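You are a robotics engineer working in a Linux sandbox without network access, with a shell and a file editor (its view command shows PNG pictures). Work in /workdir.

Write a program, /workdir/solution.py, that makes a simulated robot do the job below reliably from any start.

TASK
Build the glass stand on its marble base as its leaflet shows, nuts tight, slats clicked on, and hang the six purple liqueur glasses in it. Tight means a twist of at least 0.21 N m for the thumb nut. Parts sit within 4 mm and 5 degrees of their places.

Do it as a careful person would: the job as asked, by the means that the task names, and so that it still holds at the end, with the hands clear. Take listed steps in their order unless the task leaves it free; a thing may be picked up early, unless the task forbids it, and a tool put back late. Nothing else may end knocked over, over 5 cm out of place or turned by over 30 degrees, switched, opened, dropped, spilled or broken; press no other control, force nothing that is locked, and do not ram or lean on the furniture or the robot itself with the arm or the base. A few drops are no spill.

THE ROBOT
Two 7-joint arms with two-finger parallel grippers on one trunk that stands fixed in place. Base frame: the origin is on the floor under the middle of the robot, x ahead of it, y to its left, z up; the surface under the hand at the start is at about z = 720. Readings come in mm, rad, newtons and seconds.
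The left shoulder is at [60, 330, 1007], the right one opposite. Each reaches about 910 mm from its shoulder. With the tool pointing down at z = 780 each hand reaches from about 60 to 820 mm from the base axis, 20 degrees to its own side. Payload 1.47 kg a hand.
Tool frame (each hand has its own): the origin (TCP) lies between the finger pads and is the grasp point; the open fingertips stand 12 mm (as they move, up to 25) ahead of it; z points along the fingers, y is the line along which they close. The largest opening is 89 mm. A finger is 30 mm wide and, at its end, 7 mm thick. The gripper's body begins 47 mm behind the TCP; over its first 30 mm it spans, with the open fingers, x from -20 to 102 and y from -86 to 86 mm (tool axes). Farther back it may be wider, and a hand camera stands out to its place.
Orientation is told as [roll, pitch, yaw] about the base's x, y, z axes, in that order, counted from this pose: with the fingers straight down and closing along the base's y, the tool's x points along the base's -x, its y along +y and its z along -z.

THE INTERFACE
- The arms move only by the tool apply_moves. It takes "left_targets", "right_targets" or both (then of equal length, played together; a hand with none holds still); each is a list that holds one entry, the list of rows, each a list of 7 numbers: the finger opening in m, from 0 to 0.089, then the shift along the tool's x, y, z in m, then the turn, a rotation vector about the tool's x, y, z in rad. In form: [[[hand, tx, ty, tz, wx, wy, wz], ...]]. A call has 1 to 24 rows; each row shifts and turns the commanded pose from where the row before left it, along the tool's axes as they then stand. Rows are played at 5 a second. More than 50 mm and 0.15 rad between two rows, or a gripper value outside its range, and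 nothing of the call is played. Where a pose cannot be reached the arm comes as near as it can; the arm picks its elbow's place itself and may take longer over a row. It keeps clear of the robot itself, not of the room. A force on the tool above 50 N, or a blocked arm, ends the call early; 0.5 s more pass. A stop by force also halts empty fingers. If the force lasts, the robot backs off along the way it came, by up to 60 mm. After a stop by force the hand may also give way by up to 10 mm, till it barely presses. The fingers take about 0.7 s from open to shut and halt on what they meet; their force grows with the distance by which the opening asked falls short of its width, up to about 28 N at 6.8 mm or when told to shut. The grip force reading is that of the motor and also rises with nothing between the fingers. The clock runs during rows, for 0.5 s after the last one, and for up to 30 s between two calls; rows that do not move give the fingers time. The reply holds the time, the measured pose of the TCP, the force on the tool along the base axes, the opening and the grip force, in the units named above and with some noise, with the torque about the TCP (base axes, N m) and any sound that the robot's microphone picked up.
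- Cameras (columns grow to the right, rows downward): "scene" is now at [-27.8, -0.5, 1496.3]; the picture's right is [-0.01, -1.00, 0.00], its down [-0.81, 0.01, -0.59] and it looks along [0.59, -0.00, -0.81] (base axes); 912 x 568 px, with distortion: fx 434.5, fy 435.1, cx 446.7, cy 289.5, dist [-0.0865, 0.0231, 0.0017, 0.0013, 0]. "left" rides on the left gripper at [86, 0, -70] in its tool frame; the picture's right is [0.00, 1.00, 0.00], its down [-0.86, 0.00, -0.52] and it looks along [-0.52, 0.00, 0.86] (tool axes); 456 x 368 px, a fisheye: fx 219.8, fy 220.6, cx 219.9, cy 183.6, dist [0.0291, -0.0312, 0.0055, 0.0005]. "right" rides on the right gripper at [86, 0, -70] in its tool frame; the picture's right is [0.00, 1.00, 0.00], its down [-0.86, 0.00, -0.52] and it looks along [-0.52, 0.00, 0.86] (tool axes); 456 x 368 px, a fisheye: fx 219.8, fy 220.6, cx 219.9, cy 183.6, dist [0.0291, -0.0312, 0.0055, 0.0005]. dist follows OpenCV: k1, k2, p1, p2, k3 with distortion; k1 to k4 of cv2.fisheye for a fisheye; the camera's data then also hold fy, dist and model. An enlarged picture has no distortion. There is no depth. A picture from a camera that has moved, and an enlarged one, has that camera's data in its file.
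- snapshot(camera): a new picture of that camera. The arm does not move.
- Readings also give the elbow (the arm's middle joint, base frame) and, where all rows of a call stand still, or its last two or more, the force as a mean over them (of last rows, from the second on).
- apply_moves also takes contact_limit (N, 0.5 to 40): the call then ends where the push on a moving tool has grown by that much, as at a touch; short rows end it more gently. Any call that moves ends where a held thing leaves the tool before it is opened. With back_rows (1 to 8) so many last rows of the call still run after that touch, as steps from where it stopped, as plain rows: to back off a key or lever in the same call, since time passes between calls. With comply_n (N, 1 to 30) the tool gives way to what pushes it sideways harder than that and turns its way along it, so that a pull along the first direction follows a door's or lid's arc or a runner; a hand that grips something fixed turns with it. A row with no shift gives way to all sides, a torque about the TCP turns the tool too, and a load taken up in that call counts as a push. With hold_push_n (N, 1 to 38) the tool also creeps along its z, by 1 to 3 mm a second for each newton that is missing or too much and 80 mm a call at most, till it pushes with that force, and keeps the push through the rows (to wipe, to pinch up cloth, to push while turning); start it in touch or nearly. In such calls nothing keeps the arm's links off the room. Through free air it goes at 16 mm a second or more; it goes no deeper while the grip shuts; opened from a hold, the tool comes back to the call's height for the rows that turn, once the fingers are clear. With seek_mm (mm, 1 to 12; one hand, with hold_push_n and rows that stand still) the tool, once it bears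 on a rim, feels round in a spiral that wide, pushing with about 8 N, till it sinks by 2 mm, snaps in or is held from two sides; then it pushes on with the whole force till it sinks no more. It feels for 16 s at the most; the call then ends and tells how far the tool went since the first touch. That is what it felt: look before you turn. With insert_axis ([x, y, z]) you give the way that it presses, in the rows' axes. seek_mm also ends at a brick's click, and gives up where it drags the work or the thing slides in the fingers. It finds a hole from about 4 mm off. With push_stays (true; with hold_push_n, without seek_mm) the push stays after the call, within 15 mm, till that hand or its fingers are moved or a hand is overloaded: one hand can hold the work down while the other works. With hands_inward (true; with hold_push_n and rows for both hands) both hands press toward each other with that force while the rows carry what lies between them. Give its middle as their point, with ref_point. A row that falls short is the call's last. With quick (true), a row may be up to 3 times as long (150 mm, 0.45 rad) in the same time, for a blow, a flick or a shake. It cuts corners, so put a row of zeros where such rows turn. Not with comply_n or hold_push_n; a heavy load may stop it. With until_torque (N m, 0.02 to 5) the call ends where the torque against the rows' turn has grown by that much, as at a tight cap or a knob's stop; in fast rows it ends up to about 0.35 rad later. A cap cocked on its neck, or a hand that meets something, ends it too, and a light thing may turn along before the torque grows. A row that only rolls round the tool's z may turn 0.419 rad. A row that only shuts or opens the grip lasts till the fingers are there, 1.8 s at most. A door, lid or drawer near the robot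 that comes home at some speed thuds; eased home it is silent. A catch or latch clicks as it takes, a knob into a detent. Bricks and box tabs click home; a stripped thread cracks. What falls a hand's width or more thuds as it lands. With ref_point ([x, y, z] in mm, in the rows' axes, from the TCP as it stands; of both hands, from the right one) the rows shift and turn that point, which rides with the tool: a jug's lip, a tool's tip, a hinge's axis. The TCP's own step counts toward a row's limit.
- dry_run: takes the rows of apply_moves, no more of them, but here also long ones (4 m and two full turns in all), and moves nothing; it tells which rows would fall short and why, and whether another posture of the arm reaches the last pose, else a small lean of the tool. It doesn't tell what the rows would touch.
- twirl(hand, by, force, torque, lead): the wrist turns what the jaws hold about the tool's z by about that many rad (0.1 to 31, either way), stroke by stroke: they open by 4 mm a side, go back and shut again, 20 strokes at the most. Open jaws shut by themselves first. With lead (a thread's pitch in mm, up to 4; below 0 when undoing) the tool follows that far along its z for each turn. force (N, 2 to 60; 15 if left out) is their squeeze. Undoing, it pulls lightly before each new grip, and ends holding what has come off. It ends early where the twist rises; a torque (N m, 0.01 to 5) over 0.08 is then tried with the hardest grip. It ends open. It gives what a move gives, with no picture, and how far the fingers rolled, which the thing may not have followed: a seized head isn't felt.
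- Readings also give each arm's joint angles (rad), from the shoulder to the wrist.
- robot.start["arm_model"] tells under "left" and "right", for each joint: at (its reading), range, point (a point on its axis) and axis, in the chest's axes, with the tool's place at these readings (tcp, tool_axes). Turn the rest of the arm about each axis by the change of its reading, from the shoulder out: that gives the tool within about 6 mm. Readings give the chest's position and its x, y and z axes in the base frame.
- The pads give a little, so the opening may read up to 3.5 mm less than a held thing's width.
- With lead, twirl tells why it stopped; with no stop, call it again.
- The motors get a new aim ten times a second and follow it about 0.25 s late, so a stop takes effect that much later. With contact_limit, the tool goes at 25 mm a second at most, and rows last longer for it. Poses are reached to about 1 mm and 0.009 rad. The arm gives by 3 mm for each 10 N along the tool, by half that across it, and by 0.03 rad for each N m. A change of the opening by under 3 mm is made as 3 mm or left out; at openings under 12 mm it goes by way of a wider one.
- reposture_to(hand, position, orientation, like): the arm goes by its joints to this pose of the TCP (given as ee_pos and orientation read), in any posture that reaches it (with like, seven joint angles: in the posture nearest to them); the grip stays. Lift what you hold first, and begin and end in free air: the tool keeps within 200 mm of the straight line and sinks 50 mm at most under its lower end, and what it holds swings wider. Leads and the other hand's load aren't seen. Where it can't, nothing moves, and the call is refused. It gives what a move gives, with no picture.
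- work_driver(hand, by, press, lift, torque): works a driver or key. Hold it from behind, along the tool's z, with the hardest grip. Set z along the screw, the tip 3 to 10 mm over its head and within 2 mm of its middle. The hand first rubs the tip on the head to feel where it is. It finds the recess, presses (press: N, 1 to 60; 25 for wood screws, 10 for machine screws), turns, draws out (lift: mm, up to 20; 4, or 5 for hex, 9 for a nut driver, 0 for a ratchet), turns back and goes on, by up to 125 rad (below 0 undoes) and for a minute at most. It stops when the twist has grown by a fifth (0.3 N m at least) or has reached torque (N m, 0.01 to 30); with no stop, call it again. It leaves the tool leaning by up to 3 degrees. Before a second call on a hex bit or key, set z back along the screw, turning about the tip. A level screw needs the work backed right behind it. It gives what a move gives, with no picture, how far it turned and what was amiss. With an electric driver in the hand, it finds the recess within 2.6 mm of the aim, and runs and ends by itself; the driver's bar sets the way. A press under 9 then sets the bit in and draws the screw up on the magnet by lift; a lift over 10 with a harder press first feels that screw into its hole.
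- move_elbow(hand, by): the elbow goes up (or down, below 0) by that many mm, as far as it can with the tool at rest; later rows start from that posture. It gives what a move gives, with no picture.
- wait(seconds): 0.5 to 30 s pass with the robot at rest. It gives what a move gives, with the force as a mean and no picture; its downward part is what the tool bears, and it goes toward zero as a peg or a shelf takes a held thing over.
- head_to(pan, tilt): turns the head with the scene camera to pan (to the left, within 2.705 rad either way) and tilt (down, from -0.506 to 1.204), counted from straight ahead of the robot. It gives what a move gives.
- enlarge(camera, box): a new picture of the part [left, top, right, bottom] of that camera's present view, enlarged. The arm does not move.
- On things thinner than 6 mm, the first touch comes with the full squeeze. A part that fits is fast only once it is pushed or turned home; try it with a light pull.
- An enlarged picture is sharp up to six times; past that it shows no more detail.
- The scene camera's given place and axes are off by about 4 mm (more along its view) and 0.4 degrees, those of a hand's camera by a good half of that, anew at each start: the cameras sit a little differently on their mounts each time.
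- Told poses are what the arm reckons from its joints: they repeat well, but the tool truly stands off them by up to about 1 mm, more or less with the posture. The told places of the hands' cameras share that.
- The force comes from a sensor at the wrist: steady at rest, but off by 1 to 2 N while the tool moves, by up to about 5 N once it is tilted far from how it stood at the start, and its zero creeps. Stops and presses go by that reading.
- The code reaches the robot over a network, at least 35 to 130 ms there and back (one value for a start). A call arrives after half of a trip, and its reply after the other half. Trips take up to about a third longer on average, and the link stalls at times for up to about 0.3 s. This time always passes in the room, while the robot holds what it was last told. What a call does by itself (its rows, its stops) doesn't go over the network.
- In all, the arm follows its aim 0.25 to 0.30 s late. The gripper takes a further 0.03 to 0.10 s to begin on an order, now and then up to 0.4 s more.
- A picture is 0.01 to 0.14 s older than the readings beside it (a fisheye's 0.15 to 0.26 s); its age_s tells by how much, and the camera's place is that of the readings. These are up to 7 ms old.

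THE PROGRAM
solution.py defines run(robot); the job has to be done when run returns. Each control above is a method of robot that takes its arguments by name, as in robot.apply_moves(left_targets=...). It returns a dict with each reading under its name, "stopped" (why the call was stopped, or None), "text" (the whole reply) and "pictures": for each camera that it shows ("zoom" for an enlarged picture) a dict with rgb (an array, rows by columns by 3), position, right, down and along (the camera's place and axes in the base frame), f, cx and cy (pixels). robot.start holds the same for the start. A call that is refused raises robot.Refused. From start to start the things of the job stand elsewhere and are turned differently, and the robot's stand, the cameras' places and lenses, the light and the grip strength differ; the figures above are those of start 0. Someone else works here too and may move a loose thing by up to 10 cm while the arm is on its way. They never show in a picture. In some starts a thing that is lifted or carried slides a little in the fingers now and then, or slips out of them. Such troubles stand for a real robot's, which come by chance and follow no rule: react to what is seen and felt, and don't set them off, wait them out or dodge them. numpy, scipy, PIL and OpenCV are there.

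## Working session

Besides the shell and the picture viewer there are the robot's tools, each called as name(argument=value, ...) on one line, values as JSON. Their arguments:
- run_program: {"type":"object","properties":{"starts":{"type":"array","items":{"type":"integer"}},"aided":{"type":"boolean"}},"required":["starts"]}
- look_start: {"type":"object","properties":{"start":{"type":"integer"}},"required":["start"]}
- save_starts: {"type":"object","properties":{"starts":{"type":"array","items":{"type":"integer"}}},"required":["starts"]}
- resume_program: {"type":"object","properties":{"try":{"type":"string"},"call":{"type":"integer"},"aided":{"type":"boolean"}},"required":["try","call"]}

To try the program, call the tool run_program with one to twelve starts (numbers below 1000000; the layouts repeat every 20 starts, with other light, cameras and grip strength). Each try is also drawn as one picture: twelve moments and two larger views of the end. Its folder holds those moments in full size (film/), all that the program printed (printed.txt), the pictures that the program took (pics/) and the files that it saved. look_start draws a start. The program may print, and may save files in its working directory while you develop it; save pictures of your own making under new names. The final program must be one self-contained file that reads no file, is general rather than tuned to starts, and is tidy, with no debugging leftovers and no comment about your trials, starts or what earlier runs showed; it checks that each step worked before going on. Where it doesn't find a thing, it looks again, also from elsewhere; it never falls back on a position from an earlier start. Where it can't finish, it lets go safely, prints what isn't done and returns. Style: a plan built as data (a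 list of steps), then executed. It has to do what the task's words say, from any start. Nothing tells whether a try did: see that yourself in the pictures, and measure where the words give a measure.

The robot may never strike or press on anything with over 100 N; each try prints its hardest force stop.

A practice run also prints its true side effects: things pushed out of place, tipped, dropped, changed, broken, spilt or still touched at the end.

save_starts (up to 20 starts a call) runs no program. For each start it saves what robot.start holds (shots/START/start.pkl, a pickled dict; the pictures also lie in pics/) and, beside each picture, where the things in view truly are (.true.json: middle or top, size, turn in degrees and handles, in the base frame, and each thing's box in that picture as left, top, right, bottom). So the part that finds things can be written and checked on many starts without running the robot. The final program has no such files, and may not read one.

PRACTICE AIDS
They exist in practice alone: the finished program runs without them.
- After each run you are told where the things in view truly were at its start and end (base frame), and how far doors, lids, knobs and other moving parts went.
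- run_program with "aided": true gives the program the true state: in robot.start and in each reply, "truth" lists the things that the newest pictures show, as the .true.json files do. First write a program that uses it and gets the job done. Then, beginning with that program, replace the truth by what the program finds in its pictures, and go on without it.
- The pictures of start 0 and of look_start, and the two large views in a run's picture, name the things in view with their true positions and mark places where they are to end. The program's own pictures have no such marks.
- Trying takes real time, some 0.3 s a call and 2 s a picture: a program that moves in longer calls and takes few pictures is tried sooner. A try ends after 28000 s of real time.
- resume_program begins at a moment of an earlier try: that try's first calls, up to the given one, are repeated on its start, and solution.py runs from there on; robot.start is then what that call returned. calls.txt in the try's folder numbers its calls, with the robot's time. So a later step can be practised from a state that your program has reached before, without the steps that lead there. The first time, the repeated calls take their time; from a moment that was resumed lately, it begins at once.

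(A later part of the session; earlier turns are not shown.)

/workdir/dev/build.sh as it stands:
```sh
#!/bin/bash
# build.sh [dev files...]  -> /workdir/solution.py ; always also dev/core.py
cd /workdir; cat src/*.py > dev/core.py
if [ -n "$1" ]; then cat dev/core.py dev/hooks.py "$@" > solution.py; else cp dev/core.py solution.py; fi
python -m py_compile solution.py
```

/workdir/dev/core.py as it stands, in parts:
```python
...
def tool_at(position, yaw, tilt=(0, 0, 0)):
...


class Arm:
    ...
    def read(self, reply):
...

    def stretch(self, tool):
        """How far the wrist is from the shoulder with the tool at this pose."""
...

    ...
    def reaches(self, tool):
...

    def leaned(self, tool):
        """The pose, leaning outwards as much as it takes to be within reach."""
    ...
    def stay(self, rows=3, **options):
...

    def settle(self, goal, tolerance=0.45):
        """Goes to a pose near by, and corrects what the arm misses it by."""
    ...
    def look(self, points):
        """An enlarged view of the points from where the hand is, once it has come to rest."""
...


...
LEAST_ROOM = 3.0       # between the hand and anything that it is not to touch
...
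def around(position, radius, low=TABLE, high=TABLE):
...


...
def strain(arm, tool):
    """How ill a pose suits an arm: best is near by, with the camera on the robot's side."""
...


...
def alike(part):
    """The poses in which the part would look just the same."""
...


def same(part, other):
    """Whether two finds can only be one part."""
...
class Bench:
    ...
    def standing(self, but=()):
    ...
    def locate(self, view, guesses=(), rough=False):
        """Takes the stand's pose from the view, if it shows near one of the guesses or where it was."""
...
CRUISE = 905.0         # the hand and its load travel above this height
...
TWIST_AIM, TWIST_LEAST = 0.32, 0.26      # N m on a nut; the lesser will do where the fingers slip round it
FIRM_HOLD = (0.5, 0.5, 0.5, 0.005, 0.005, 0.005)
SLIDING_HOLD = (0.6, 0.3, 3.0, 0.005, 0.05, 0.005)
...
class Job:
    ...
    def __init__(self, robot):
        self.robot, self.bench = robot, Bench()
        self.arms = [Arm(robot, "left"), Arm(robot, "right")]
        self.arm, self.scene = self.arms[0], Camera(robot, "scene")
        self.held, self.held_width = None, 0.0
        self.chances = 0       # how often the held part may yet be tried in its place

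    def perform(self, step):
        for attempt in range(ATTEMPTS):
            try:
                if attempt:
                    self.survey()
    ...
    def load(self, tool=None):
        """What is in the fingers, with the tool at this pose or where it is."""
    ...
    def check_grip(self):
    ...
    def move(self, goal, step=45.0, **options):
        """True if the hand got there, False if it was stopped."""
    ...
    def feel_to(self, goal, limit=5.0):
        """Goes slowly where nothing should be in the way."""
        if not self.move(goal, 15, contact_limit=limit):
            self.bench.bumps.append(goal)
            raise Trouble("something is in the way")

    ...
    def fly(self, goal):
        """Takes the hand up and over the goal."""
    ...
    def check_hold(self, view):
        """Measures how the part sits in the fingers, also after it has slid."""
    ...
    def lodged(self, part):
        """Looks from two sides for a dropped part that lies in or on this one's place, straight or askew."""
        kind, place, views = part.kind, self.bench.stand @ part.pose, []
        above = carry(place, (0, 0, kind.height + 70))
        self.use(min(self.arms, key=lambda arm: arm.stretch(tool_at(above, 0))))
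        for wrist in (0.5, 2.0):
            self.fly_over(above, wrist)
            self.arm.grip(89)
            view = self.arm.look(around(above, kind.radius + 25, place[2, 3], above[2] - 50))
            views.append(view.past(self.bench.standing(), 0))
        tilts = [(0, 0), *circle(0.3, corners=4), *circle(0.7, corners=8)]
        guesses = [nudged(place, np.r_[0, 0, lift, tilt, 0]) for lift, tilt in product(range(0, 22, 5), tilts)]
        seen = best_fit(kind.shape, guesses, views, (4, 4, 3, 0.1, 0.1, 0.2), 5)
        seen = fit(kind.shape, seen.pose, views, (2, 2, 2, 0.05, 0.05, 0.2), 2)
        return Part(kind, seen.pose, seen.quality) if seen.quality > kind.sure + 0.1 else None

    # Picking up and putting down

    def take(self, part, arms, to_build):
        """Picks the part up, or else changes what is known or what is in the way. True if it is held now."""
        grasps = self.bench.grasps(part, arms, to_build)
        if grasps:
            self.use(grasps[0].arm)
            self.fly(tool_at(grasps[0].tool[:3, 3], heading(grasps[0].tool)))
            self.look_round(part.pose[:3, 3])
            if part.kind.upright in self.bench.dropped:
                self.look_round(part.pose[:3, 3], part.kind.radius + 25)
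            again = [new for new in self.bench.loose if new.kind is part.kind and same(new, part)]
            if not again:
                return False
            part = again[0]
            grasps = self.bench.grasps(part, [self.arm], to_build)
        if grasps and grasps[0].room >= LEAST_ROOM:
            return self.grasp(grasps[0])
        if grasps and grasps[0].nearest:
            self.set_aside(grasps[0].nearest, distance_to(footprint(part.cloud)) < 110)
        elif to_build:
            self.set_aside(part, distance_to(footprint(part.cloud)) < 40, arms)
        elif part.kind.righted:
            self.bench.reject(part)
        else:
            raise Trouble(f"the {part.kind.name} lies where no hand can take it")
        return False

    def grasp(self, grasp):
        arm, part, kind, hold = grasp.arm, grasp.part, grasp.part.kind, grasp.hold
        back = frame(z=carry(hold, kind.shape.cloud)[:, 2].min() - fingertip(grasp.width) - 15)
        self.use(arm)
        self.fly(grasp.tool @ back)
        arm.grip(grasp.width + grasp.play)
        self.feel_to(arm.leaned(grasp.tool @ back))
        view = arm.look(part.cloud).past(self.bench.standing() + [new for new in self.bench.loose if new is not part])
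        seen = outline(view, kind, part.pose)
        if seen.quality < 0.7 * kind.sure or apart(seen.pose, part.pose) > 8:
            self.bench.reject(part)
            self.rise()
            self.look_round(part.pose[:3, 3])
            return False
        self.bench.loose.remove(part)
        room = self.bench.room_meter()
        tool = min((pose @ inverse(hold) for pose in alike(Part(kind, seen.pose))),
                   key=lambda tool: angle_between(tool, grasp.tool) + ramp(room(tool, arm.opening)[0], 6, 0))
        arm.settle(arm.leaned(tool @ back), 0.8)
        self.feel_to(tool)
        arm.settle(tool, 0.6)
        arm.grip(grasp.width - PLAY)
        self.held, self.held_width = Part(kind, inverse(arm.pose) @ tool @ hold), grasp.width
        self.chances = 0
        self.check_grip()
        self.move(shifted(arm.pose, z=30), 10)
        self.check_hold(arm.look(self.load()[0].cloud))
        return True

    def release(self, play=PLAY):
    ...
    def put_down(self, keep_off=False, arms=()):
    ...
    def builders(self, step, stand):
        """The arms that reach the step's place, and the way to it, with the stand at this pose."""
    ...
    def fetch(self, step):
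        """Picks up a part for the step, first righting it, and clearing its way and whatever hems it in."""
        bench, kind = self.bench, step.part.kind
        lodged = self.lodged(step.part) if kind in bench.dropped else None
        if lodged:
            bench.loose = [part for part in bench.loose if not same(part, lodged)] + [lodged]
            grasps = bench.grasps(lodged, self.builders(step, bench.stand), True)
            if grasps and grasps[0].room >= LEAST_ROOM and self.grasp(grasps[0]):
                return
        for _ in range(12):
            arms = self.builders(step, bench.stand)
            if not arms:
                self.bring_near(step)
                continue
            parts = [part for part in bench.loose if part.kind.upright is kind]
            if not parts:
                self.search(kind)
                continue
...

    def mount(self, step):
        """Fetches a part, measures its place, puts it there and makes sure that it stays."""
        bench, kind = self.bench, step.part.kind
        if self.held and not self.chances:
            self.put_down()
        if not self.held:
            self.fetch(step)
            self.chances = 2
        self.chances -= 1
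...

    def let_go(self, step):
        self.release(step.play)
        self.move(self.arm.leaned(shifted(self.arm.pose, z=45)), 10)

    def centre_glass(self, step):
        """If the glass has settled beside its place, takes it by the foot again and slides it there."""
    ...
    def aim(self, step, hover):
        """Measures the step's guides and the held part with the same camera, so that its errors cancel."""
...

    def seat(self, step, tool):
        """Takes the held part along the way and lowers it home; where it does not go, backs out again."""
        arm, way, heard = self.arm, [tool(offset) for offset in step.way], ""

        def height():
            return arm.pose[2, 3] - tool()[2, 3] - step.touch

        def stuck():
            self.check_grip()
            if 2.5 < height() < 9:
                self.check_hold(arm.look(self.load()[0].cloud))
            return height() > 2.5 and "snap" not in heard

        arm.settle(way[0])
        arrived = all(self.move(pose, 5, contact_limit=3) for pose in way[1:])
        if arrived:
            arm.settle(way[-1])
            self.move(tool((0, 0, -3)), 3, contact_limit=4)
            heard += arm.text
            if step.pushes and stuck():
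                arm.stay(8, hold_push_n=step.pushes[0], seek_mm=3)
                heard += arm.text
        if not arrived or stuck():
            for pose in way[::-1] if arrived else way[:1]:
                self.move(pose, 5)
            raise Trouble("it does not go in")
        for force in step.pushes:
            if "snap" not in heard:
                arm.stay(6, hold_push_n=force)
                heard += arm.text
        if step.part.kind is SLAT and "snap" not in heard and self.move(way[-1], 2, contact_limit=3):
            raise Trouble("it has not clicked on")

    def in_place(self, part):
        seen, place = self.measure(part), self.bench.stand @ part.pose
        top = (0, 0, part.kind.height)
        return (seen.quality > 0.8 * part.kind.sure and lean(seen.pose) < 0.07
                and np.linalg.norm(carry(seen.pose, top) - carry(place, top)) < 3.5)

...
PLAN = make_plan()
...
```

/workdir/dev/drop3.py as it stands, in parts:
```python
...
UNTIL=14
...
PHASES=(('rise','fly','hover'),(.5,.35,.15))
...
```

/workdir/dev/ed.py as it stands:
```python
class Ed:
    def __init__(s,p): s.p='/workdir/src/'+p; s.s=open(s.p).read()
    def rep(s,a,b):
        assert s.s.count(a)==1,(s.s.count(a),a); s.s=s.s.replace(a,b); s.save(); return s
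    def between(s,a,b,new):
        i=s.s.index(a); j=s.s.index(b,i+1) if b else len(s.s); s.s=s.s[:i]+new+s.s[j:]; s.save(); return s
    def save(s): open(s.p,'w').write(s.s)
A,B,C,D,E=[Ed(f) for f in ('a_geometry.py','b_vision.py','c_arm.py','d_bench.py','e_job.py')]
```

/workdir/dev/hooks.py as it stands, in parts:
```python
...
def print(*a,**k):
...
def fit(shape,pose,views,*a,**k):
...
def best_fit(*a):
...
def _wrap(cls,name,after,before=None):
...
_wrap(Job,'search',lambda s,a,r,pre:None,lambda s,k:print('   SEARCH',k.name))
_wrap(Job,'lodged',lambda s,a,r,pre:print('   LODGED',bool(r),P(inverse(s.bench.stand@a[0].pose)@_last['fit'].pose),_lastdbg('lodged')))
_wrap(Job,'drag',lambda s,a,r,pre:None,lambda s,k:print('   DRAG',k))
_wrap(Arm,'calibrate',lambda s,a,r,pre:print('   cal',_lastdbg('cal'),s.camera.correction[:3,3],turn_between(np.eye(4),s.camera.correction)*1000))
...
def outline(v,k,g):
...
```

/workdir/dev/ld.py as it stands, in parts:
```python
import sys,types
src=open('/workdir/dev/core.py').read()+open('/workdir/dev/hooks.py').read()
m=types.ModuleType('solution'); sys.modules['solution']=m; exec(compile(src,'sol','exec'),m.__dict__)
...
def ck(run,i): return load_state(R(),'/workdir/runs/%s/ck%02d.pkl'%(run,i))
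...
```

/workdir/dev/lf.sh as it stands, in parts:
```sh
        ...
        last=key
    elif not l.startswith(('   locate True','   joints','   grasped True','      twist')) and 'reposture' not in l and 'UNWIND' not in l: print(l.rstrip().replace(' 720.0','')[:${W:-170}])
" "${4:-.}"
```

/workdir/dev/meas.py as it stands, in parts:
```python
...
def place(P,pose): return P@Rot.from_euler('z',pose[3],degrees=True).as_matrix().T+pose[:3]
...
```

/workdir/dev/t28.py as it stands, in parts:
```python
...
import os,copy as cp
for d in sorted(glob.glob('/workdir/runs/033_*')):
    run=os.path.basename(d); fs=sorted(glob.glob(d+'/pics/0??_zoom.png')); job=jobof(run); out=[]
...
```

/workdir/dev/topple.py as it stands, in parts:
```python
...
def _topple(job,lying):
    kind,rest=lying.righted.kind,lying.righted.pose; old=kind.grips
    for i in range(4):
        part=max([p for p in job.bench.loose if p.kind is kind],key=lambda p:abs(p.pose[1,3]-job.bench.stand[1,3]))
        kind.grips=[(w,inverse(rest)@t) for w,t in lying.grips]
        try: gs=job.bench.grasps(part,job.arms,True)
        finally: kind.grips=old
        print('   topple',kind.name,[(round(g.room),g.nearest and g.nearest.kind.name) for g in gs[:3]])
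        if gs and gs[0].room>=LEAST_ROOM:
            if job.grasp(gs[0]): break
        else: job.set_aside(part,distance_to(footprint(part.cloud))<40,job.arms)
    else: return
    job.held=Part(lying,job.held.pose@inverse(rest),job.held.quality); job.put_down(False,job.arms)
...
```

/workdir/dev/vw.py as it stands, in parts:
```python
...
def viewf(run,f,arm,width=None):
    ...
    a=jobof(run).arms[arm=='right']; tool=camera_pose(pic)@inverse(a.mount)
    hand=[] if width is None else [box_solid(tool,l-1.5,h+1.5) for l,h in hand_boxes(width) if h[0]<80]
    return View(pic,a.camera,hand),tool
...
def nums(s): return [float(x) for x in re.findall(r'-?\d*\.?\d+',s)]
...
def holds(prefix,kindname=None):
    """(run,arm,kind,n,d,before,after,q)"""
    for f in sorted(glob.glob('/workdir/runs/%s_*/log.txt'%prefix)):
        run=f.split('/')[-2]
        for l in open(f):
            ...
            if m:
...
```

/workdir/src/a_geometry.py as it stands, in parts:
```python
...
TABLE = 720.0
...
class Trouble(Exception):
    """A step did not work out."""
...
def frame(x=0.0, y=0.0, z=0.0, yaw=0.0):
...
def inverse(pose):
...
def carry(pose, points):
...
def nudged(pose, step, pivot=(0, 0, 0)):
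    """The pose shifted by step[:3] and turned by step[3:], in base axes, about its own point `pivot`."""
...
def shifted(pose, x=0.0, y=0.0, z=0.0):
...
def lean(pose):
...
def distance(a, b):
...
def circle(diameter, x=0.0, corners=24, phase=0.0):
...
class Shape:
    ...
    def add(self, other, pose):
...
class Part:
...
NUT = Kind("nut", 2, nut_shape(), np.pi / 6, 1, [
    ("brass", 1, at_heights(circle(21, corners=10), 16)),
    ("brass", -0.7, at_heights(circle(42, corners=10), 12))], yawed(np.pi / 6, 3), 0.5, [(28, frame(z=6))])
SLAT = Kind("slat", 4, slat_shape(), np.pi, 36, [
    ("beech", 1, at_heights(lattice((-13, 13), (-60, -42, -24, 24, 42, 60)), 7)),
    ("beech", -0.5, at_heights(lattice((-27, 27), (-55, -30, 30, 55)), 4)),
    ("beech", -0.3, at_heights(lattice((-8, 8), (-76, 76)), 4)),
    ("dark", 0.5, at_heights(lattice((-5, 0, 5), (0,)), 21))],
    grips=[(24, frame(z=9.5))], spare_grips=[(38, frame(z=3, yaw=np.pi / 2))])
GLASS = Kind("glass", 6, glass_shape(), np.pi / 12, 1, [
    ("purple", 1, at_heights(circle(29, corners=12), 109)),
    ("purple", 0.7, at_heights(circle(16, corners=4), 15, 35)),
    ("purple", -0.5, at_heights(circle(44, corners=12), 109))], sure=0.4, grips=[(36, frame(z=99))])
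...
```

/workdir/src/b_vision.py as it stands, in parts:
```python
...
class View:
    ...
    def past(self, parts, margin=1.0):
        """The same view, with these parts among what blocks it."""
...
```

```bash
cd /workdir; cat > /tmp/e.py <<'EOF'
from ed import *
E.rep('''FIRM_HOLD =''','''HEAVIEST = 1.3         # N; no single part weighs as much
FIRM_HOLD =''')
E.rep('''        self.chances = 0       # how often''','''        self.tare = 0.0        # what the wrist felt before the held part was picked up
        self.chances = 0       # how often''')
E.rep('''        if not self.move(goal, 15, contact_limit=limit):
''','''        if not self.move(goal, 15, contact_limit=limit) or distance(self.arm.pose, goal) > 15:
''')
E.rep('''        seen = fit(kind.shape, seen.pose, views, (2, 2, 2, 0.05, 0.05, 0.2), 2)
        return Part(kind, seen.pose, seen.quality) if seen.quality > kind.sure + 0.1 else None
''','''        seen = fit(kind.shape, seen.pose, views, (2, 2, 2, 0.05, 0.05, 0.2), 2)
        quality = np.mean([fit(kind.shape, seen.pose, [view], (1, 1, 1, 0.01, 0.01, 0.1), 2).quality for view in views])
        return Part(kind, seen.pose, quality) if quality > 0.7 else None

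''')
E.rep('''            return self.grasp(grasps[0])
''','''            return self.grasp(grasps[0]) and self.lift(30)
''')
E.rep('''    def grasp(self, grasp):
''','''    def grasp(self, grasp):
        """Looks at the part from close by and shuts the fingers on it. False if it is not there after all."""
''')
E.rep('''        seen = outline(view, kind, part.pose)
        if seen.quality < 0.7 * kind.sure or apart''','''        seen, self.tare = outline(view, kind, part.pose), arm.force[2]
        if seen.quality < (0.92 if kind.righted else 0.7) * kind.sure or apart''')
E.rep('''        self.chances = 0
        self.check_grip()
        self.move(shifted(arm.pose, z=30), 10)
        self.check_hold(arm.look(self.load()[0].cloud))
        return True
''','''        self.chances, arm.clicked = 0, False
        self.check_grip()
        return True

    def lift(self, height):
        """Raises the held part. If more comes along than that part, sets it back, lets go and returns False."""
        arm, start = self.arm, self.arm.pose
        self.move(shifted(start, z=height), 10)
        view = arm.look(self.load()[0].cloud)
        if self.tare - arm.force[2] > HEAVIEST:
            self.move(start, 5, contact_limit=6)
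            self.release()
            return False
        self.check_hold(view)
        return True
''')
E.rep('''        lodged = self.lodged(step.part) if kind in bench.dropped else None
        if lodged:
            bench.loose = [part for part in bench.loose if not same(part, lodged)] + [lodged]
            grasps = bench.grasps(lodged, self.builders(step, bench.stand), True)
            if grasps and grasps[0].room >= LEAST_ROOM and self.grasp(grasps[0]):
                return
''','')
E.between('    def mount(self','    def let_go','''    def regain(self, step):
        """Takes hold of a part that has dropped onto the step's place. True if it needs only pressing home."""
        bench, part = self.bench, self.lodged(step.part)
        if not part:
            return False
        bench.loose = [other for other in bench.loose if not same(other, part)] + [part]
        grasps = bench.grasps(part, self.builders(step, bench.stand), True)
        if not grasps or grasps[0].room < LEAST_ROOM:
            return False
        sunk = lean(part.pose) < 0.08 and distance(part.pose, bench.stand @ step.part.pose) < step.touch + 4
        if not self.grasp(grasps[0]) or not (sunk or self.lift(12)):
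            raise Trouble(f"the dropped {part.kind.name} is not to be had")
        self.chances = 2
        return sunk

    def mount(self, step):
        """Brings a part to its place, presses it home and makes sure that it stays."""
        bench, kind = self.bench, step.part.kind
        if self.held and not self.chances:
            self.put_down()
        if self.held or kind not in bench.dropped or not self.regain(step):
            if not self.held:
                self.fetch(step)
                self.chances = 2
            self.chances -= 1
            self.deliver(step)
        self.press(step)
        bench.built.append(step.part)
        self.let_go(step)
        if kind is GLASS:
            self.centre_glass(step)
        if kind is not NUT and not self.in_place(step.part):
            bench.built.remove(step.part)
            bench.dropped.add(kind)
            raise Trouble(f"the {kind.name} is not in its place")

    def deliver(self, step):
        """Carries the held part over, measures its place and puts it there."""
        bench, arm = self.bench, self.arm

        def awkward(pose):
            hand = pose @ inverse(self.held.pose)
            askew = 20 * abs(hand[0, 1]) * (step.part.kind is GLASS)
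            return askew + 50 * (not arm.reaches(bench.stand @ hand)) + strain(arm, bench.stand @ hand)

        turned = min(alike(step.part), key=awkward)

        def tool(offset=(0, 0, 0)):
            return bench.stand @ shifted(turned, *offset) @ inverse(self.held.pose)

        self.fly(tool(step.hover))
        self.check_hold(arm.look(self.load()[0].cloud))
        view = arm.look(around(tool()[:3, 3], 90, TABLE, CRUISE - 20))
        if not bench.locate(view.past(self.load())):
            raise Trouble("the stand is not where it was")
        self.feel_to(arm.leaned(tool(step.hover)), 3)
        self.aim(step, tool(step.hover))
        self.seat(step, tool)

''')
E.between('    def seat(self','    def in_place','''    def seat(self, step, tool):
        """Takes the held part along the way and lowers it into place; where it does not go, backs out again."""
        arm, way = self.arm, [tool(offset) for offset in step.way]

        def height():
            return arm.pose[2, 3] - tool()[2, 3] - step.touch

        def stuck():
            self.check_grip()
            if 2.5 < height() < 9:
                self.check_hold(arm.look(self.load()[0].cloud))
            return height() > 2.5 and not arm.clicked

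        arm.settle(way[0])
        arrived = all(self.move(pose, 5, contact_limit=3) for pose in way[1:])
        if arrived:
            arm.settle(way[-1])
            self.move(tool((0, 0, -3)), 3, contact_limit=4)
            if step.pushes and stuck():
                arm.stay(8, hold_push_n=step.pushes[0], seek_mm=3)
        if not arrived or stuck():
            for pose in way[::-1] if arrived else way[:1]:
                self.move(pose, 5)
            raise Trouble("it does not go in")

    def press(self, step):
        """Presses the part home. A slat that was not heard to click is tried with a light pull."""
        for force in step.pushes:
            if not self.arm.clicked:
                self.arm.stay(6, hold_push_n=force)
        if step.part.kind is SLAT and not self.arm.clicked and self.lift(10):
            self.move(shifted(self.arm.pose, z=10), 5)
            raise Trouble("it has not clicked on")

''')
EOF
cd dev; PYTHONPATH=. python /tmp/e.py; cd ..
python - <<'EOF'
s=open('/workdir/dev/hooks.py').read()
s=s.replace("_wrap(Job,'drag'","_wrap(Job,'lift',lambda s,a,r,pre:print('   lifted',r,pre,'%.2f'%(s.tare-s.arm.force[2])),lambda s,*a:s.held.kind.name)\n_wrap(Job,'drag'")
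s=s.replace("print('   LODGED',bool(r),","print('   LODGED',r and round(getattr(r,'quality',0),2),")
open('/workdir/dev/hooks.py','w').write(s)
s=open('/workdir/dev/topple.py').read()
s=s.replace("if job.grasp(gs[0]): break","if job.grasp(gs[0]) and job.lift(30): break").replace("    for i in range(4):\n","    for i in range(4):\n        if not any(p.kind is kind for p in job.bench.loose): return\n")
open('/workdir/dev/topple.py','w').write(s)
EOF
sed -i "s/'   grasped True'/'   grasped True','   lifted True'/" dev/lf.sh
dev/build.sh dev/none.py
cat > dev/t29.py <<'EOF'
# replays lodged() on the pictures of a run
from vw import *
import os
T=[];F=[]
for d in sorted(glob.glob('/workdir/runs/033_*')):
    run=os.path.basename(d)
    for l in open(d+'/log.txt'):
        if l.startswith('STEP'): i=int(l.split()[1]); job=ck(run,i)
        if l.startswith(('   locate True','   aim')): a=nums(l.split('->')[1]); job.bench.stand=frame(a[0],a[1],TABLE,a[2])
        if 'LODGED' in l:
            part=PLAN[i].part; kind,place=part.kind,job.bench.stand@part.pose
            above=carry(place,(0,0,kind.height+70)); arm=min(job.arms,key=lambda arm:arm.stretch(tool_at(above,0)))
            views=[view(run,int(x),arm.name,89)[0].past(job.bench.standing(),0) for x in nums(l.split('d[')[1])]
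            a=nums(l[l.index('('):]); 
            tilts=[(0,0),*circle(.3,corners=4),*circle(.7,corners=8)]
            seen=best_fit(kind.shape,[nudged(place,np.r_[0,0,z,t,0]) for z,t in product(range(0,22,5),tilts)],views,(4,4,3,.1,.1,.2),5)
            seen=fit(kind.shape,seen.pose,views,(2,2,2,.05,.05,.2),2)
            q=np.mean([fit(kind.shape,seen.pose,[v],(1,1,1,.01,.01,.1),2).quality for v in views])
            (T if 'True' in l else F).append((round(100*q),kind.name,run[-3:]))
print(sorted(T)); print(sorted(F)[-12:])
EOF
sed -i 's/for l,h in hand_boxes(width) if h\[0\]<80\]/for l,h in finger_boxes(width)]+[box_solid(tool,(-32,-54,-250),(32,54,-49))]/' dev/vw.py; cd dev; time python t29.py
```

```text
[(78, 'post', '164'), (78, 'post', '169'), (78, 'post', '171'), (82, 'post', '168'), (84, 'post', '163'), (85, 'slat', '167'), (86, 'beam', '174'), (86, 'post', '162'), (86, 'post', '173'), (86, 'slat', '174'), (88, 'nut', '169'), (88, 'slat', '167'), (91, 'nut', '167'), (91, 'slat', '169'), (92, 'nut', '174'), (93, 'nut', '166'), (94, 'slat', '174'), (95, 'nut', '162'), (95, 'nut', '163'), (95, 'nut', '173'), (96, 'nut', '171'), (99, 'nut', '164')]
[(44, 'beam', '161'), (44, 'beam', '161'), (44, 'beam', '161'), (44, 'beam', '166'), (44, 'beam', '174'), (45, 'beam', '161'), (46, 'beam', '164'), (49, 'beam', '163'), (50, 'beam', '162'), (51, 'beam', '162'), (51, 'beam', '162'), (93, 'nut', '168')]
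real	5m10.091s
user	5m7.651s
sys	0m0.615s
```

```bash
cd /workdir; sed -i 's/if quality > 0.7 else None/if quality > 0.65 else None/' src/e_job.py; cat > dev/cfg.py <<'EOF'
CHANCE=dict(post=.4,beam=.5,nut=.7,slat=.4); PHASES=(('rise','fly','hover'),(.6,.1,.3)); UNTIL=22
EOF
dev/build.sh dev/drop3.py dev/cfg.py
```

```text
(no output)
```

run_program(starts=[175,176,177,178,179,180,181,182,183,184,185,186])

```text
start 175: the program ran to its end; ended at 2271 s after 1287 calls; force stops 0; side effects: none; picture: runs/034_start175/film.png
truly, at the start (base frame, mm): 
truly, at the end (base frame, mm): marble base middle [430.0, 21.0, 740.0], turned -89.0 degrees; square post middle [548.0, 23.0, 811.0], turned -91.0 degrees; square post middle [312.0, 20.0, 811.0], turned 179.0 degrees; cross beam middle [430.0, 21.0, 868.0], turned -89.0 degrees; purple liqueur glass middle [378.0, 69.0, 826.0], turned 157.0 degrees; purple liqueur glass middle [483.0, -27.0, 826.0], turned -20.0 degrees; purple liqueur glass middle [431.0, -27.0, 826.0], turned -2.0 degrees; purple liqueur glass middle [430.0, 69.0, 826.0], turned 46.0 degrees; purple liqueur glass middle [481.0, 70.0, 826.0], turned 46.0 degrees; purple liqueur glass middle [379.0, -28.0, 826.0], turned 67.0 degrees; thumb nut middle [548.0, 23.0, 877.0], turned -77.0 degrees; thumb nut middle [312.0, 20.0, 877.0], turned 157.0 degrees; hanger slat middle [508.0, 22.0, 881.0], turned -89.0 degrees; hanger slat middle [404.0, 21.0, 881.0], turned 91.0 degrees; hanger slat middle [352.0, 20.0, 881.0], turned 91.0 degrees; hanger slat middle [456.0, 22.0, 881.0], turned 91.0 degrees
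DROP post hover at [546.  25. 785.] stand [117.   2.  65.]
Trying to stand the far post in its socket: the post slipped out of the fingers.
DROP nut fly at [432.  86. 904.] stand [  4.  66. 184.]
Trying to set the far nut on its stud: the nut slipped out of the fingers.
The arm keeps its posture.
Trying to set the near nut on its stud: no nut could be picked up.
Trying to set the near nut on its stud: no nut could be picked up.
Trying to set the near nut on its stud: no nut could be picked up.
DROP nut rise at [295. 224. 905.] stand [-130.  205.  185.]
Trying to set the near nut on its stud: the nut slipped out of the fingers.
DROP slat hover at [507.  22. 896.] stand [ 78.   0. 176.]
Trying to click on slat 1: the slat slipped out of the fingers.
DROP slat rise at [ 390. -209.  905.] stand [ -44. -229.  185.]
Trying to click on slat 2: the slat slipped out of the fingers.
END call 1287 t 2271 real 4440

start 176: the program ran to its end; ended at 2138 s after 1136 calls; force stops 0; side effects: none; picture: runs/034_start176/film.png
truly, at the start (base frame, mm): 
truly, at the end (base frame, mm): marble base middle [424.0, -20.0, 740.0], turned -90.0 degrees; square post middle [542.0, -20.0, 811.0], turned 178.0 degrees; square post middle [306.0, -20.0, 811.0], turned -2.0 degrees; cross beam middle [425.0, -20.0, 868.0], turned -90.0 degrees; purple liqueur glass middle [373.0, -69.0, 826.0], turned 25.0 degrees; purple liqueur glass middle [425.0, -68.0, 826.0], turned 8.0 degrees; purple liqueur glass middle [477.0, -66.0, 826.0], turned 16.0 degrees; purple liqueur glass middle [425.0, 27.0, 826.0], turned 67.0 degrees; purple liqueur glass middle [373.0, 27.0, 826.0], turned 74.0 degrees; purple liqueur glass middle [476.0, 27.0, 826.0], turned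 46.0 degrees; thumb nut middle [542.0, -20.0, 877.0], turned -116.0 degrees; thumb nut middle [306.0, -20.0, 877.0], turned -55.0 degrees; hanger slat middle [347.0, -20.0, 881.0], turned 90.0 degrees; hanger slat middle [503.0, -20.0, 881.0], turned 90.0 degrees; hanger slat middle [399.0, -20.0, 881.0], turned 90.0 degrees; hanger slat middle [451.0, -20.0, 881.0], turned -90.0 degrees
DROP post rise at [491. 234. 905.] stand [ 68. 255. 185.]
Trying to stand the far post in its socket: the post slipped out of the fingers.
The arm keeps its posture.
DROP nut rise at [230.  41. 885.] stand [-193.   60.  165.]
Trying to set the far nut on its stud: the nut slipped out of the fingers.
DROP nut fly at [308. -21. 904.] stand [-117.   -0.  184.]
Trying to set the near nut on its stud: the nut slipped out of the fingers.
Trying to click on slat 2: the slat slipped out of the fingers.
DROP slat rise at [ 702. -259.  906.] stand [ 279. -238.  186.]
Trying to click on slat 2: the slat slipped out of the fingers.
Trying to click on slat 2: the slat slipped out of the fingers.
DROP slat rise at [ 458. -269.  906.] stand [  34. -250.  186.]
Trying to click on slat 3: the slat slipped out of the fingers.
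END call 1136 t 2138 real 4310

start 177: the program ran to its end; ended at 1928 s after 956 calls; force stops 0; side effects: none; picture: runs/034_start177/film.png
truly, at the start (base frame, mm): 
truly, at the end (base frame, mm): marble base middle [499.0, 47.0, 740.0], turned -90.0 degrees; square post middle [381.0, 48.0, 811.0], turned 178.0 degrees; square post middle [617.0, 47.0, 811.0], turned 178.0 degrees; cross beam middle [500.0, 47.0, 868.0], turned -90.0 degrees; purple liqueur glass middle [552.0, -1.0, 826.0], turned 119.0 degrees; purple liqueur glass middle [501.0, -1.0, 826.0], turned -27.0 degrees; purple liqueur glass middle [448.0, -1.0, 826.0], turned 60.0 degrees; purple liqueur glass middle [553.0, 95.0, 826.0], turned 83.0 degrees; purple liqueur glass middle [501.0, 95.0, 826.0], turned 47.0 degrees; purple liqueur glass middle [449.0, 95.0, 826.0], turned 68.0 degrees; thumb nut middle [381.0, 48.0, 877.0], turned 5.0 degrees; thumb nut middle [617.0, 47.0, 877.0], turned -174.0 degrees; hanger slat middle [578.0, 47.0, 881.0], turned 90.0 degrees; hanger slat middle [526.0, 47.0, 881.0], turned -90.0 degrees; hanger slat middle [474.0, 47.0, 881.0], turned 90.0 degrees; hanger slat middle [422.0, 47.0, 881.0], turned -90.0 degrees
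DROP nut rise at [619. 294. 885.] stand [119. 248. 165.]
Trying to set the near nut on its stud: the nut slipped out of the fingers.
DROP slat fly at [ 529. -194.  905.] stand [  30. -242.  185.]
Trying to click on slat 2: the slat slipped out of the fingers.
DROP slat hover at [473.  48. 896.] stand [-26.   1. 176.]
Trying to click on slat 3: the slat slipped out of the fingers.
END call 956 t 1928 real 4425

start 178: the program ran to its end; ended at 1998 s after 1059 calls; force stops 0; side effects: none; picture: runs/034_start178/film.png
truly, at the start (base frame, mm): 
truly, at the end (base frame, mm): marble base middle [477.0, -27.0, 740.0], turned -84.0 degrees; square post middle [594.0, -15.0, 811.0], turned -176.0 degrees; square post middle [359.0, -38.0, 811.0], turned -176.0 degrees; cross beam middle [477.0, -27.0, 868.0], turned -84.0 degrees; purple liqueur glass middle [431.0, -79.0, 826.0], turned -43.0 degrees; purple liqueur glass middle [482.0, -76.0, 826.0], turned 28.0 degrees; purple liqueur glass middle [535.0, -69.0, 826.0], turned 55.0 degrees; purple liqueur glass middle [524.0, 27.0, 826.0], turned 59.0 degrees; purple liqueur glass middle [420.0, 16.0, 826.0], turned 47.0 degrees; purple liqueur glass middle [472.0, 21.0, 826.0], turned 50.0 degrees; thumb nut middle [359.0, -38.0, 877.0], turned -19.0 degrees; thumb nut middle [594.0, -15.0, 877.0], turned 43.0 degrees; hanger slat middle [400.0, -35.0, 881.0], turned 96.0 degrees; hanger slat middle [555.0, -18.0, 881.0], turned 96.0 degrees; hanger slat middle [503.0, -24.0, 881.0], turned 96.0 degrees; hanger slat middle [452.0, -29.0, 881.0], turned -84.0 degrees
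Trying to lay the beam on the studs: the beam slipped out of the fingers.
DROP beam fly at [474. -28. 904.] stand [ -0.  -0. 184.]
Trying to lay the beam on the studs: the beam slipped out of the fingers.
DROP nut hover at [594. -14. 902.] stand [118.  -0. 182.]
Trying to set the far nut on its stud: the nut slipped out of the fingers.
DROP nut rise at [ 638. -130.  864.] stand [ 150. -119.  144.]
Trying to set the near nut on its stud: the nut slipped out of the fingers.
DROP slat fly at [ 564. -160.  905.] stand [  74. -141.  185.]
Trying to click on slat 3: the slat slipped out of the fingers.
DROP slat rise at [ 329. -334.  905.] stand [-178. -290.  185.]
Trying to click on slat 4: the slat slipped out of the fingers.
END call 1059 t 1998 real 4389

start 179: the program ran to its end; ended at 1853 s after 968 calls; force stops 0; side effects: none; picture: runs/034_start179/film.png
truly, at the start (base frame, mm): 
truly, at the end (base frame, mm): marble base middle [457.0, 84.0, 740.0], turned -91.0 degrees; square post middle [575.0, 82.0, 811.0], turned 87.0 degrees; square post middle [339.0, 87.0, 811.0], turned 177.0 degrees; cross beam middle [457.0, 84.0, 868.0], turned -91.0 degrees; purple liqueur glass middle [508.0, 34.0, 826.0], turned 82.0 degrees; purple liqueur glass middle [456.0, 36.0, 826.0], turned -1.0 degrees; purple liqueur glass middle [406.0, 132.0, 826.0], turned -4.0 degrees; purple liqueur glass middle [510.0, 130.0, 826.0], turned 55.0 degrees; purple liqueur glass middle [403.0, 36.0, 826.0], turned 69.0 degrees; purple liqueur glass middle [458.0, 132.0, 826.0], turned 39.0 degrees; thumb nut middle [575.0, 82.0, 877.0], turned 94.0 degrees; thumb nut middle [339.0, 87.0, 877.0], turned 93.0 degrees; hanger slat middle [535.0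, 83.0, 881.0], turned 89.0 degrees; hanger slat middle [483.0, 84.0, 881.0], turned -91.0 degrees; hanger slat middle [431.0, 85.0, 881.0], turned -91.0 degrees; hanger slat middle [379.0, 86.0, 881.0], turned 88.0 degrees
DROP beam rise at [429. -28. 866.] stand [ -23. -112.  146.]
Trying to lay the beam on the studs: the beam slipped out of the fingers.
DROP slat hover at [533.  82. 897.] stand [ 77.  -1. 177.]
Trying to click on slat 1: the slat slipped out of the fingers.
DROP slat rise at [ 448. -175.  906.] stand [  -4. -259.  186.]
Trying to click on slat 3: the slat slipped out of the fingers.
DROP slat rise at [ 535. -183.  905.] stand [  84. -266.  185.]
Trying to click on slat 4: the slat slipped out of the fingers.
END call 968 t 1853 real 4011

start 180: the program ran to its end; ended at 1690 s after 944 calls; force stops 0; side effects: none; picture: runs/034_start180/film.png
truly, at the start (base frame, mm): 
truly, at the end (base frame, mm): marble base middle [543.0, -11.0, 740.0], turned -88.0 degrees; square post middle [661.0, -6.0, 811.0], turned -179.0 degrees; square post middle [425.0, -17.0, 811.0], turned -179.0 degrees; cross beam middle [544.0, -12.0, 868.0], turned -87.0 degrees; purple liqueur glass middle [546.0, -61.0, 826.0], turned -19.0 degrees; purple liqueur glass middle [490.0, 33.0, 826.0], turned 68.0 degrees; purple liqueur glass middle [598.0, -58.0, 826.0], turned 48.0 degrees; purple liqueur glass middle [593.0, 38.0, 826.0], turned 52.0 degrees; purple liqueur glass middle [542.0, 35.0, 826.0], turned 92.0 degrees; purple liqueur glass middle [494.0, -62.0, 826.0], turned 38.0 degrees; thumb nut middle [661.0, -6.0, 877.0], turned -23.0 degrees; thumb nut middle [425.0, -17.0, 877.0], turned 127.0 degrees; hanger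 slat middle [518.0, -13.0, 881.0], turned 93.0 degrees; hanger slat middle [570.0, -11.0, 881.0], turned -87.0 degrees; hanger slat middle [622.0, -9.0, 881.0], turned 93.0 degrees; hanger slat middle [466.0, -16.0, 881.0], turned -87.0 degrees
DROP beam hover at [600.  21. 898.] stand [ 60.  31. 178.]
Trying to lay the beam on the studs: the beam slipped out of the fingers.
DROP nut rise at [420. 144. 903.] stand [-116.  160.  183.]
Trying to set the far nut on its stud: the nut slipped out of the fingers.
DROP slat fly at [ 471. -272.  905.] stand [ -84. -257.  185.]
Trying to click on slat 3: the slat slipped out of the fingers.
END call 944 t 1690 real 3737

start 181: the program ran to its end; ended at 1808 s after 980 calls; force stops 0; side effects: none; picture: runs/034_start181/film.png
truly, at the start (base frame, mm): 
truly, at the end (base frame, mm): marble base middle [380.0, 67.0, 740.0], turned -88.0 degrees; square post middle [498.0, 71.0, 811.0], turned -90.0 degrees; square post middle [262.0, 63.0, 811.0], turned -180.0 degrees; cross beam middle [381.0, 66.0, 868.0], turned -88.0 degrees; purple liqueur glass middle [431.0, 115.0, 826.0], turned -22.0 degrees; purple liqueur glass middle [330.0, 17.0, 826.0], turned 30.0 degrees; purple liqueur glass middle [435.0, 20.0, 826.0], turned 64.0 degrees; purple liqueur glass middle [327.0, 114.0, 826.0], turned 68.0 degrees; purple liqueur glass middle [379.0, 114.0, 826.0], turned 19.0 degrees; purple liqueur glass middle [383.0, 17.0, 826.0], turned 61.0 degrees; thumb nut middle [262.0, 63.0, 877.0], turned -81.0 degrees; thumb nut middle [498.0, 71.0, 877.0], turned -23.0 degrees; hanger slat middle [407.0, 67.0, 881.0], turned -88.0 degrees; hanger slat middle [355.0, 66.0, 881.0], turned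 92.0 degrees; hanger slat middle [459.0, 69.0, 881.0], turned -88.0 degrees; hanger slat middle [303.0, 64.0, 881.0], turned -88.0 degrees
DROP post rise at [553. 218. 846.] stand [179. 145. 126.]
Trying to stand the far post in its socket: the post slipped out of the fingers.
DROP beam hover at [409.  83. 897.] stand [ 31.  15. 177.]
Trying to lay the beam on the studs: the beam slipped out of the fingers.
DROP nut hover at [262.  63. 902.] stand [-118.    0.  182.]
Trying to set the near nut on its stud: the nut slipped out of the fingers.
DROP slat rise at [ 259. -167.  905.] stand [-129. -229.  185.]
Trying to click on slat 2: the slat slipped out of the fingers.
DROP slat rise at [ 645. -221.  906.] stand [ 256. -296.  186.]
Trying to click on slat 4: the slat slipped out of the fingers.
END call 980 t 1808 real 3781

start 182: the program ran to its end; ended at 1977 s after 1060 calls; force stops 0; side effects: none; picture: runs/034_start182/film.png
truly, at the start (base frame, mm): 
truly, at the end (base frame, mm): marble base middle [419.0, 69.0, 740.0], turned -90.0 degrees; square post middle [301.0, 68.0, 811.0], turned 179.0 degrees; square post middle [537.0, 70.0, 811.0], turned 179.0 degrees; cross beam middle [420.0, 68.0, 868.0], turned -90.0 degrees; purple liqueur glass middle [368.0, 20.0, 826.0], turned 45.0 degrees; purple liqueur glass middle [471.0, 116.0, 826.0], turned 35.0 degrees; purple liqueur glass middle [420.0, 20.0, 826.0], turned 58.0 degrees; purple liqueur glass middle [420.0, 115.0, 826.0], turned 70.0 degrees; purple liqueur glass middle [368.0, 116.0, 826.0], turned 48.0 degrees; purple liqueur glass middle [472.0, 22.0, 826.0], turned 36.0 degrees; thumb nut middle [301.0, 68.0, 877.0], turned -25.0 degrees; thumb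 nut middle [537.0, 70.0, 877.0], turned 97.0 degrees; hanger slat middle [498.0, 69.0, 881.0], turned -89.0 degrees; hanger slat middle [394.0, 68.0, 881.0], turned -90.0 degrees; hanger slat middle [342.0, 68.0, 881.0], turned 91.0 degrees; hanger slat middle [446.0, 69.0, 881.0], turned -90.0 degrees
DROP beam rise at [381. -38. 886.] stand [ -37. -107.  166.]
Trying to lay the beam on the studs: the beam slipped out of the fingers.
DROP nut rise at [331. 351. 866.] stand [-85. 283. 146.]
Trying to set the far nut on its stud: the nut slipped out of the fingers.
DROP nut rise at [251. -42. 866.] stand [-169. -109.  146.]
Trying to set the near nut on its stud: the nut slipped out of the fingers.
DROP slat rise at [ 232. -154.  847.] stand [-187. -223.  127.]
Trying to click on slat 1: the slat slipped out of the fingers.
DROP slat hover at [444.  68. 896.] stand [ 26.   0. 176.]
Trying to click on slat 2: the slat slipped out of the fingers.
DROP slat rise at [ 475. -177.  905.] stand [  55. -244.  185.]
Trying to click on slat 4: the slat slipped out of the fingers.
END call 1060 t 1977 real 4167

start 183: the program ran to its end; ended at 1101 s after 633 calls; force stops 0; side effects: stems nut1 is still touched; picture: runs/034_start183/film.png
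truly, at the start (base frame, mm): 
truly, at the end (base frame, mm): 
DROP post rise at [554. 227. 905.] stand [ 90. 265. 185.]
Trying to stand the far post in its socket: the post slipped out of the fingers.
DROP post rise at [356. 239. 866.] stand [-109.  277.  146.]
Trying to stand the near post in its socket: the post slipped out of the fingers.
DROP nut rise at [228.  -2. 847.] stand [-237.   35.  127.]
Trying to set the far nut on its stud: the nut slipped out of the fingers.
DROP nut fly at [334. -22. 904.] stand [-131.   15.  184.]
Trying to set the near nut on its stud: the nut slipped out of the fingers.
Trying to set the near nut on its stud: no loose nut is to be seen.
Trying to set the near nut on its stud: no loose nut is to be seen.
Trying to set the near nut on its stud: no loose nut is to be seen.
Trying to set the near nut on its stud: no loose nut is to be seen.
FAILED could not set the near nut on its stud

start 184: the program ran to its end; ended at 4199 s after 1057 calls; force stops 0; side effects: none; picture: runs/034_start184/film.png
truly, at the start (base frame, mm): 
truly, at the end (base frame, mm): 
DROP post fly at [579. 141. 905.] stand [118.   0. 185.]
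Trying to stand the far post in its socket: the post slipped out of the fingers.
Trying to stand the far post in its socket: something is in the way.
DROP beam rise at [487.  31. 867.] stand [  32. -112.  147.]
Trying to lay the beam on the studs: the beam slipped out of the fingers.
Trying to lay the beam on the studs: no loose beam is to be seen.
Trying to lay the beam on the studs: no loose beam is to be seen.
Trying to lay the beam on the studs: no loose beam is to be seen.
Trying to lay the beam on the studs: no loose beam is to be seen.
FAILED could not lay the beam on the studs

start 185: the program ran to its end; ended at 795 s after 274 calls; force stops 0; side effects: stems post0 is still touched; picture: runs/034_start185/film.png
truly, at the start (base frame, mm): 
truly, at the end (base frame, mm): 
DROP post fly at [578. 164. 906.] stand [ 37. 185. 186.]
Trying to stand the far post in its socket: the post slipped out of the fingers.
Trying to stand the near post in its socket: something is in the way.
Trying to stand the near post in its socket: something is in the way.
The arm keeps its posture.
The arm keeps its posture.
Trying to stand the near post in its socket: the arm did not get there.
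The arm keeps its posture.
The arm keeps its posture.
Trying to stand the near post in its socket: the arm did not get there.
The arm keeps its posture.
Trying to stand the near post in its socket: the arm did not get there.
FAILED could not stand the near post in its socket

start 186: the program ran to its end; ended at 1467 s after 890 calls; force stops 0; side effects: none; picture: runs/034_start186/film.png
truly, at the start (base frame, mm): 
truly, at the end (base frame, mm): marble base middle [484.0, 30.0, 740.0], turned -89.0 degrees; square post middle [602.0, 33.0, 811.0], turned 180.0 degrees; square post middle [366.0, 27.0, 811.0], turned 180.0 degrees; cross beam middle [485.0, 30.0, 868.0], turned 91.0 degrees; purple liqueur glass middle [434.0, -21.0, 826.0], turned 28.0 degrees; purple liqueur glass middle [486.0, -19.0, 826.0], turned 8.0 degrees; purple liqueur glass middle [538.0, -19.0, 826.0], turned 46.0 degrees; purple liqueur glass middle [536.0, 79.0, 826.0], turned 20.0 degrees; purple liqueur glass middle [432.0, 76.0, 826.0], turned 24.0 degrees; purple liqueur glass middle [483.0, 77.0, 826.0], turned 63.0 degrees; thumb nut middle [602.0, 33.0, 877.0], turned -60.0 degrees; thumb nut middle [366.0, 27.0, 877.0], turned -83.0 degrees; hanger slat middle [459.0, 29.0, 881.0], turned -89.0 degrees; hanger slat middle [563.0, 31.0, 881.0], turned 91.0 degrees; hanger slat middle [511.0, 30.0, 881.0], turned -89.0 degrees; hanger slat middle [407.0, 28.0, 881.0], turned -89.0 degrees
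DROP post hover at [603.  34. 785.] stand [119.   1.  65.]
Trying to stand the far post in its socket: the post slipped out of the fingers.
DROP beam fly at [484.  33. 906.] stand [ -0.   0. 186.]
Trying to lay the beam on the studs: the beam slipped out of the fingers.
DROP nut hover at [601.  33. 903.] stand [118.   0. 183.]
Trying to set the far nut on its stud: the nut slipped out of the fingers.
DROP nut hover at [365.  28. 902.] stand [-118.    0.  182.]
Trying to set the near nut on its stud: the nut slipped out of the fingers.
END call 890 t 1467 real 2922
```

```bash
cd /workdir; cp -r src data/src034; grep -h "lifted" runs/034_*/log.txt | python -c "
import sys,collections
D=collections.defaultdict(list)
for l in sys.stdin:
    w=l.split(); D[w[1][:5]+' '+w[-2]].append(float(w[-1]))
for k,v in D.items(): print(k,len(v),min(v),sorted(v)[len(v)//2],max(v))"; W=200 dev/lf.sh 034_start185 4 4 'l?p' | grep -v LODGED | head -34
```

```text
True post 33 0.4 0.7 1.0
True beam 17 0.7 0.9 1.3
True nut 35 0.3 0.7 1.2
True glass 65 -0.2 0.4 1.0
True slat 53 0.1 0.4 1.2
the slat 2 0.0 0.1 0.1
the beam 1 0.2 0.2 0.2
STEP 4 stand the near post in its socket  call 104 t 233 real 638
   SEARCH post
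   upd d29
   upd d30 lp(556,129)65*
   upd d31 lp(556,130)66*
   upd d32 lp(557,132)66*
   SET ASIDE glass (520.4 183.4|0)
   grasp left glass (520.5 183.0|0) tool (520.5 183.0 843.2|0 0 0.524) room 20.8 play 9 wrist 0.83
   close (520.5 183.0|0) -> (520.8 183.0|0) q0.73 d34
   hold  (0.2 0.2 123.6|0 -.002 .001) -> (-.0 0.4 123.5|-.002 -.004 .001) q0.89 d35
   hold  (-.0 0.4 123.5|-.002 -.004 .001) -> (0.1 0.5 123.5|-.003 -.004 .001) q0.82 d37
      #152  cont=2.5 [399.7, 230.6, 843.7] F [-0.3, -0.2, 0.5] w 35.7 | row 8 (left hand): TOUCH |
   put down  (400.0 230.9 889.1|0.001 .003 0.525)
   SET ASIDE glass (590.7 116.2|0)
   grasp left glass (590.4 116.2|0) tool (590.4 116.2 843.2|0 0 0.524) room 42.8 play 9 wrist 0.91
   close (590.4 116.2|0) -> (590.8 116.6|0) q0.78 d41
   hold  (-0.3 0.4 123.4|0.002 0 -.004) -> (-0.1 -0.2 123.5|0.002 -.001 -.004) q0.81 d42
   hold  (-0.1 -0.2 123.5|0.002 -.001 -.004) -> (0.0 -0.5 123.6|0.002 -.002 -.003) q0.73 d44
      #185  cont=2.5 [719.7, 260.2, 843.7] F [0.1, 0.2, 0.0] w 35.1 | row 8 (left hand): TOUCH |
   put down  (720.4 260.7 888.6|0.002 .005 0.784)
   grasp left lying post (556.6 131.5 722.5|0.034 -.006 1.386) tool (560.8 153.8 759.1|-0.457 .085 1.386) room 14.0 play 9 wrist 1.72
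   close (556.6 131.5 722.5|0.034 -.006 1.386) -> (556.0 128.3 722.8|-.069 .013 1.386) q0.74 d47
   hold  (3.9 -0.2 42.8|0 -0.504 .002) -> (4.1 -0.1 39.6|0 -0.501 .001) q0.78 d48
   upd d49 lp^(524,-86)65*
   hold  (72.7 -.0 63.7|-.002 1.070 .001) -> (72.7 -0.4 63.8|0.002 1.069 -.002) q0.70 d50
      #214  cont=5.0 [570.3, 190.8, 844.8] F [0.0, 0.2, 0.5] w 24.0 | row 12 (left hand): TOUCH |
   put down something is in the way (570.3 190.8 844.8|-1.065 .006 -1.574)
Trying to stand the near post in its socket: something is in the way.
   upd d53
   hold  (72.7 -0.4 63.8|0.002 1.069 -.002) -> (76.1 -0.3 61.4|0.001 1.136 -.001) q0.73 d57
      #229  cont=5.0 [350.1, 58.0, 845.8] F [0.5, -0.3, 0.3] w 24.0 | row 12 (left hand): TOUCH |
   put down something is in the way (350.1 58.0 845.8|1.133 .001 1.570)
Trying to stand the near post in its socket: something is in the way.
The arm keeps its posture.
```

```bash
cd /workdir; W=150 dev/lf.sh 034_start175 8 8 '(l|u)?n' | grep -v LODGED | head -14;  W=150 dev/lf.sh 034_start175 8 8 '(l|u)?n' | grep -c "grasp "; W=150 dev/lf.sh 034_start184 5 5 'l?b' | sed -n 6,12p; W=150 dev/lf.sh 034_start183 8 8 '(l|u)?n' | grep -A7 DROP
```

```text
STEP 8 set the near nut on its stud  call 313 t 573 real 1494
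   upd d62
   SEARCH nut
   upd d64 n(303,166)85*
   upd d65 n(302,166)79*
   upd d66 un(304,167)79*
   upd d67
   SEARCH nut
   upd d69 n(303,166)84*
   upd d70 n(302,166)79*
   upd d71 un(304,167)78*
   upd d72
   SEARCH nut
   upd d74 n(303,166)86*
4
      #350   [487.8, 31.2, 896.3] F [0.0, -0.1, -1.1] w 27.2 |  | heard: thud
DROP beam rise at [487.  31. 867.] stand [  32. -112.  147.]
Trying to lay the beam on the studs: the beam slipped out of the fingers.
   upd d90
   LODGED None (-0.2 -2.2 -1.4|0.174 -0.259 .020) q0.40 d[93]
   SEARCH beam
   upd d96 lb(494,-34)74*
DROP nut fly at [334. -22. 904.] stand [-131.   15.  184.]
      #393   [333.8, -21.8, 934.2] F [0.7, -0.9, 0.6] w 18.5 |  | heard: thud
Trying to set the near nut on its stud: the nut slipped out of the fingers.
   upd d82
   LODGED None (-0.5 -0.7 -4.0|-0.120 -.024 -.025) q0.22 d[85]
   SEARCH nut
Trying to set the near nut on its stud: no loose nut is to be seen.
   LODGED None (-0.9 1.3 -3.3|0.018 -.005 0.121) q0.25 d[101]
```

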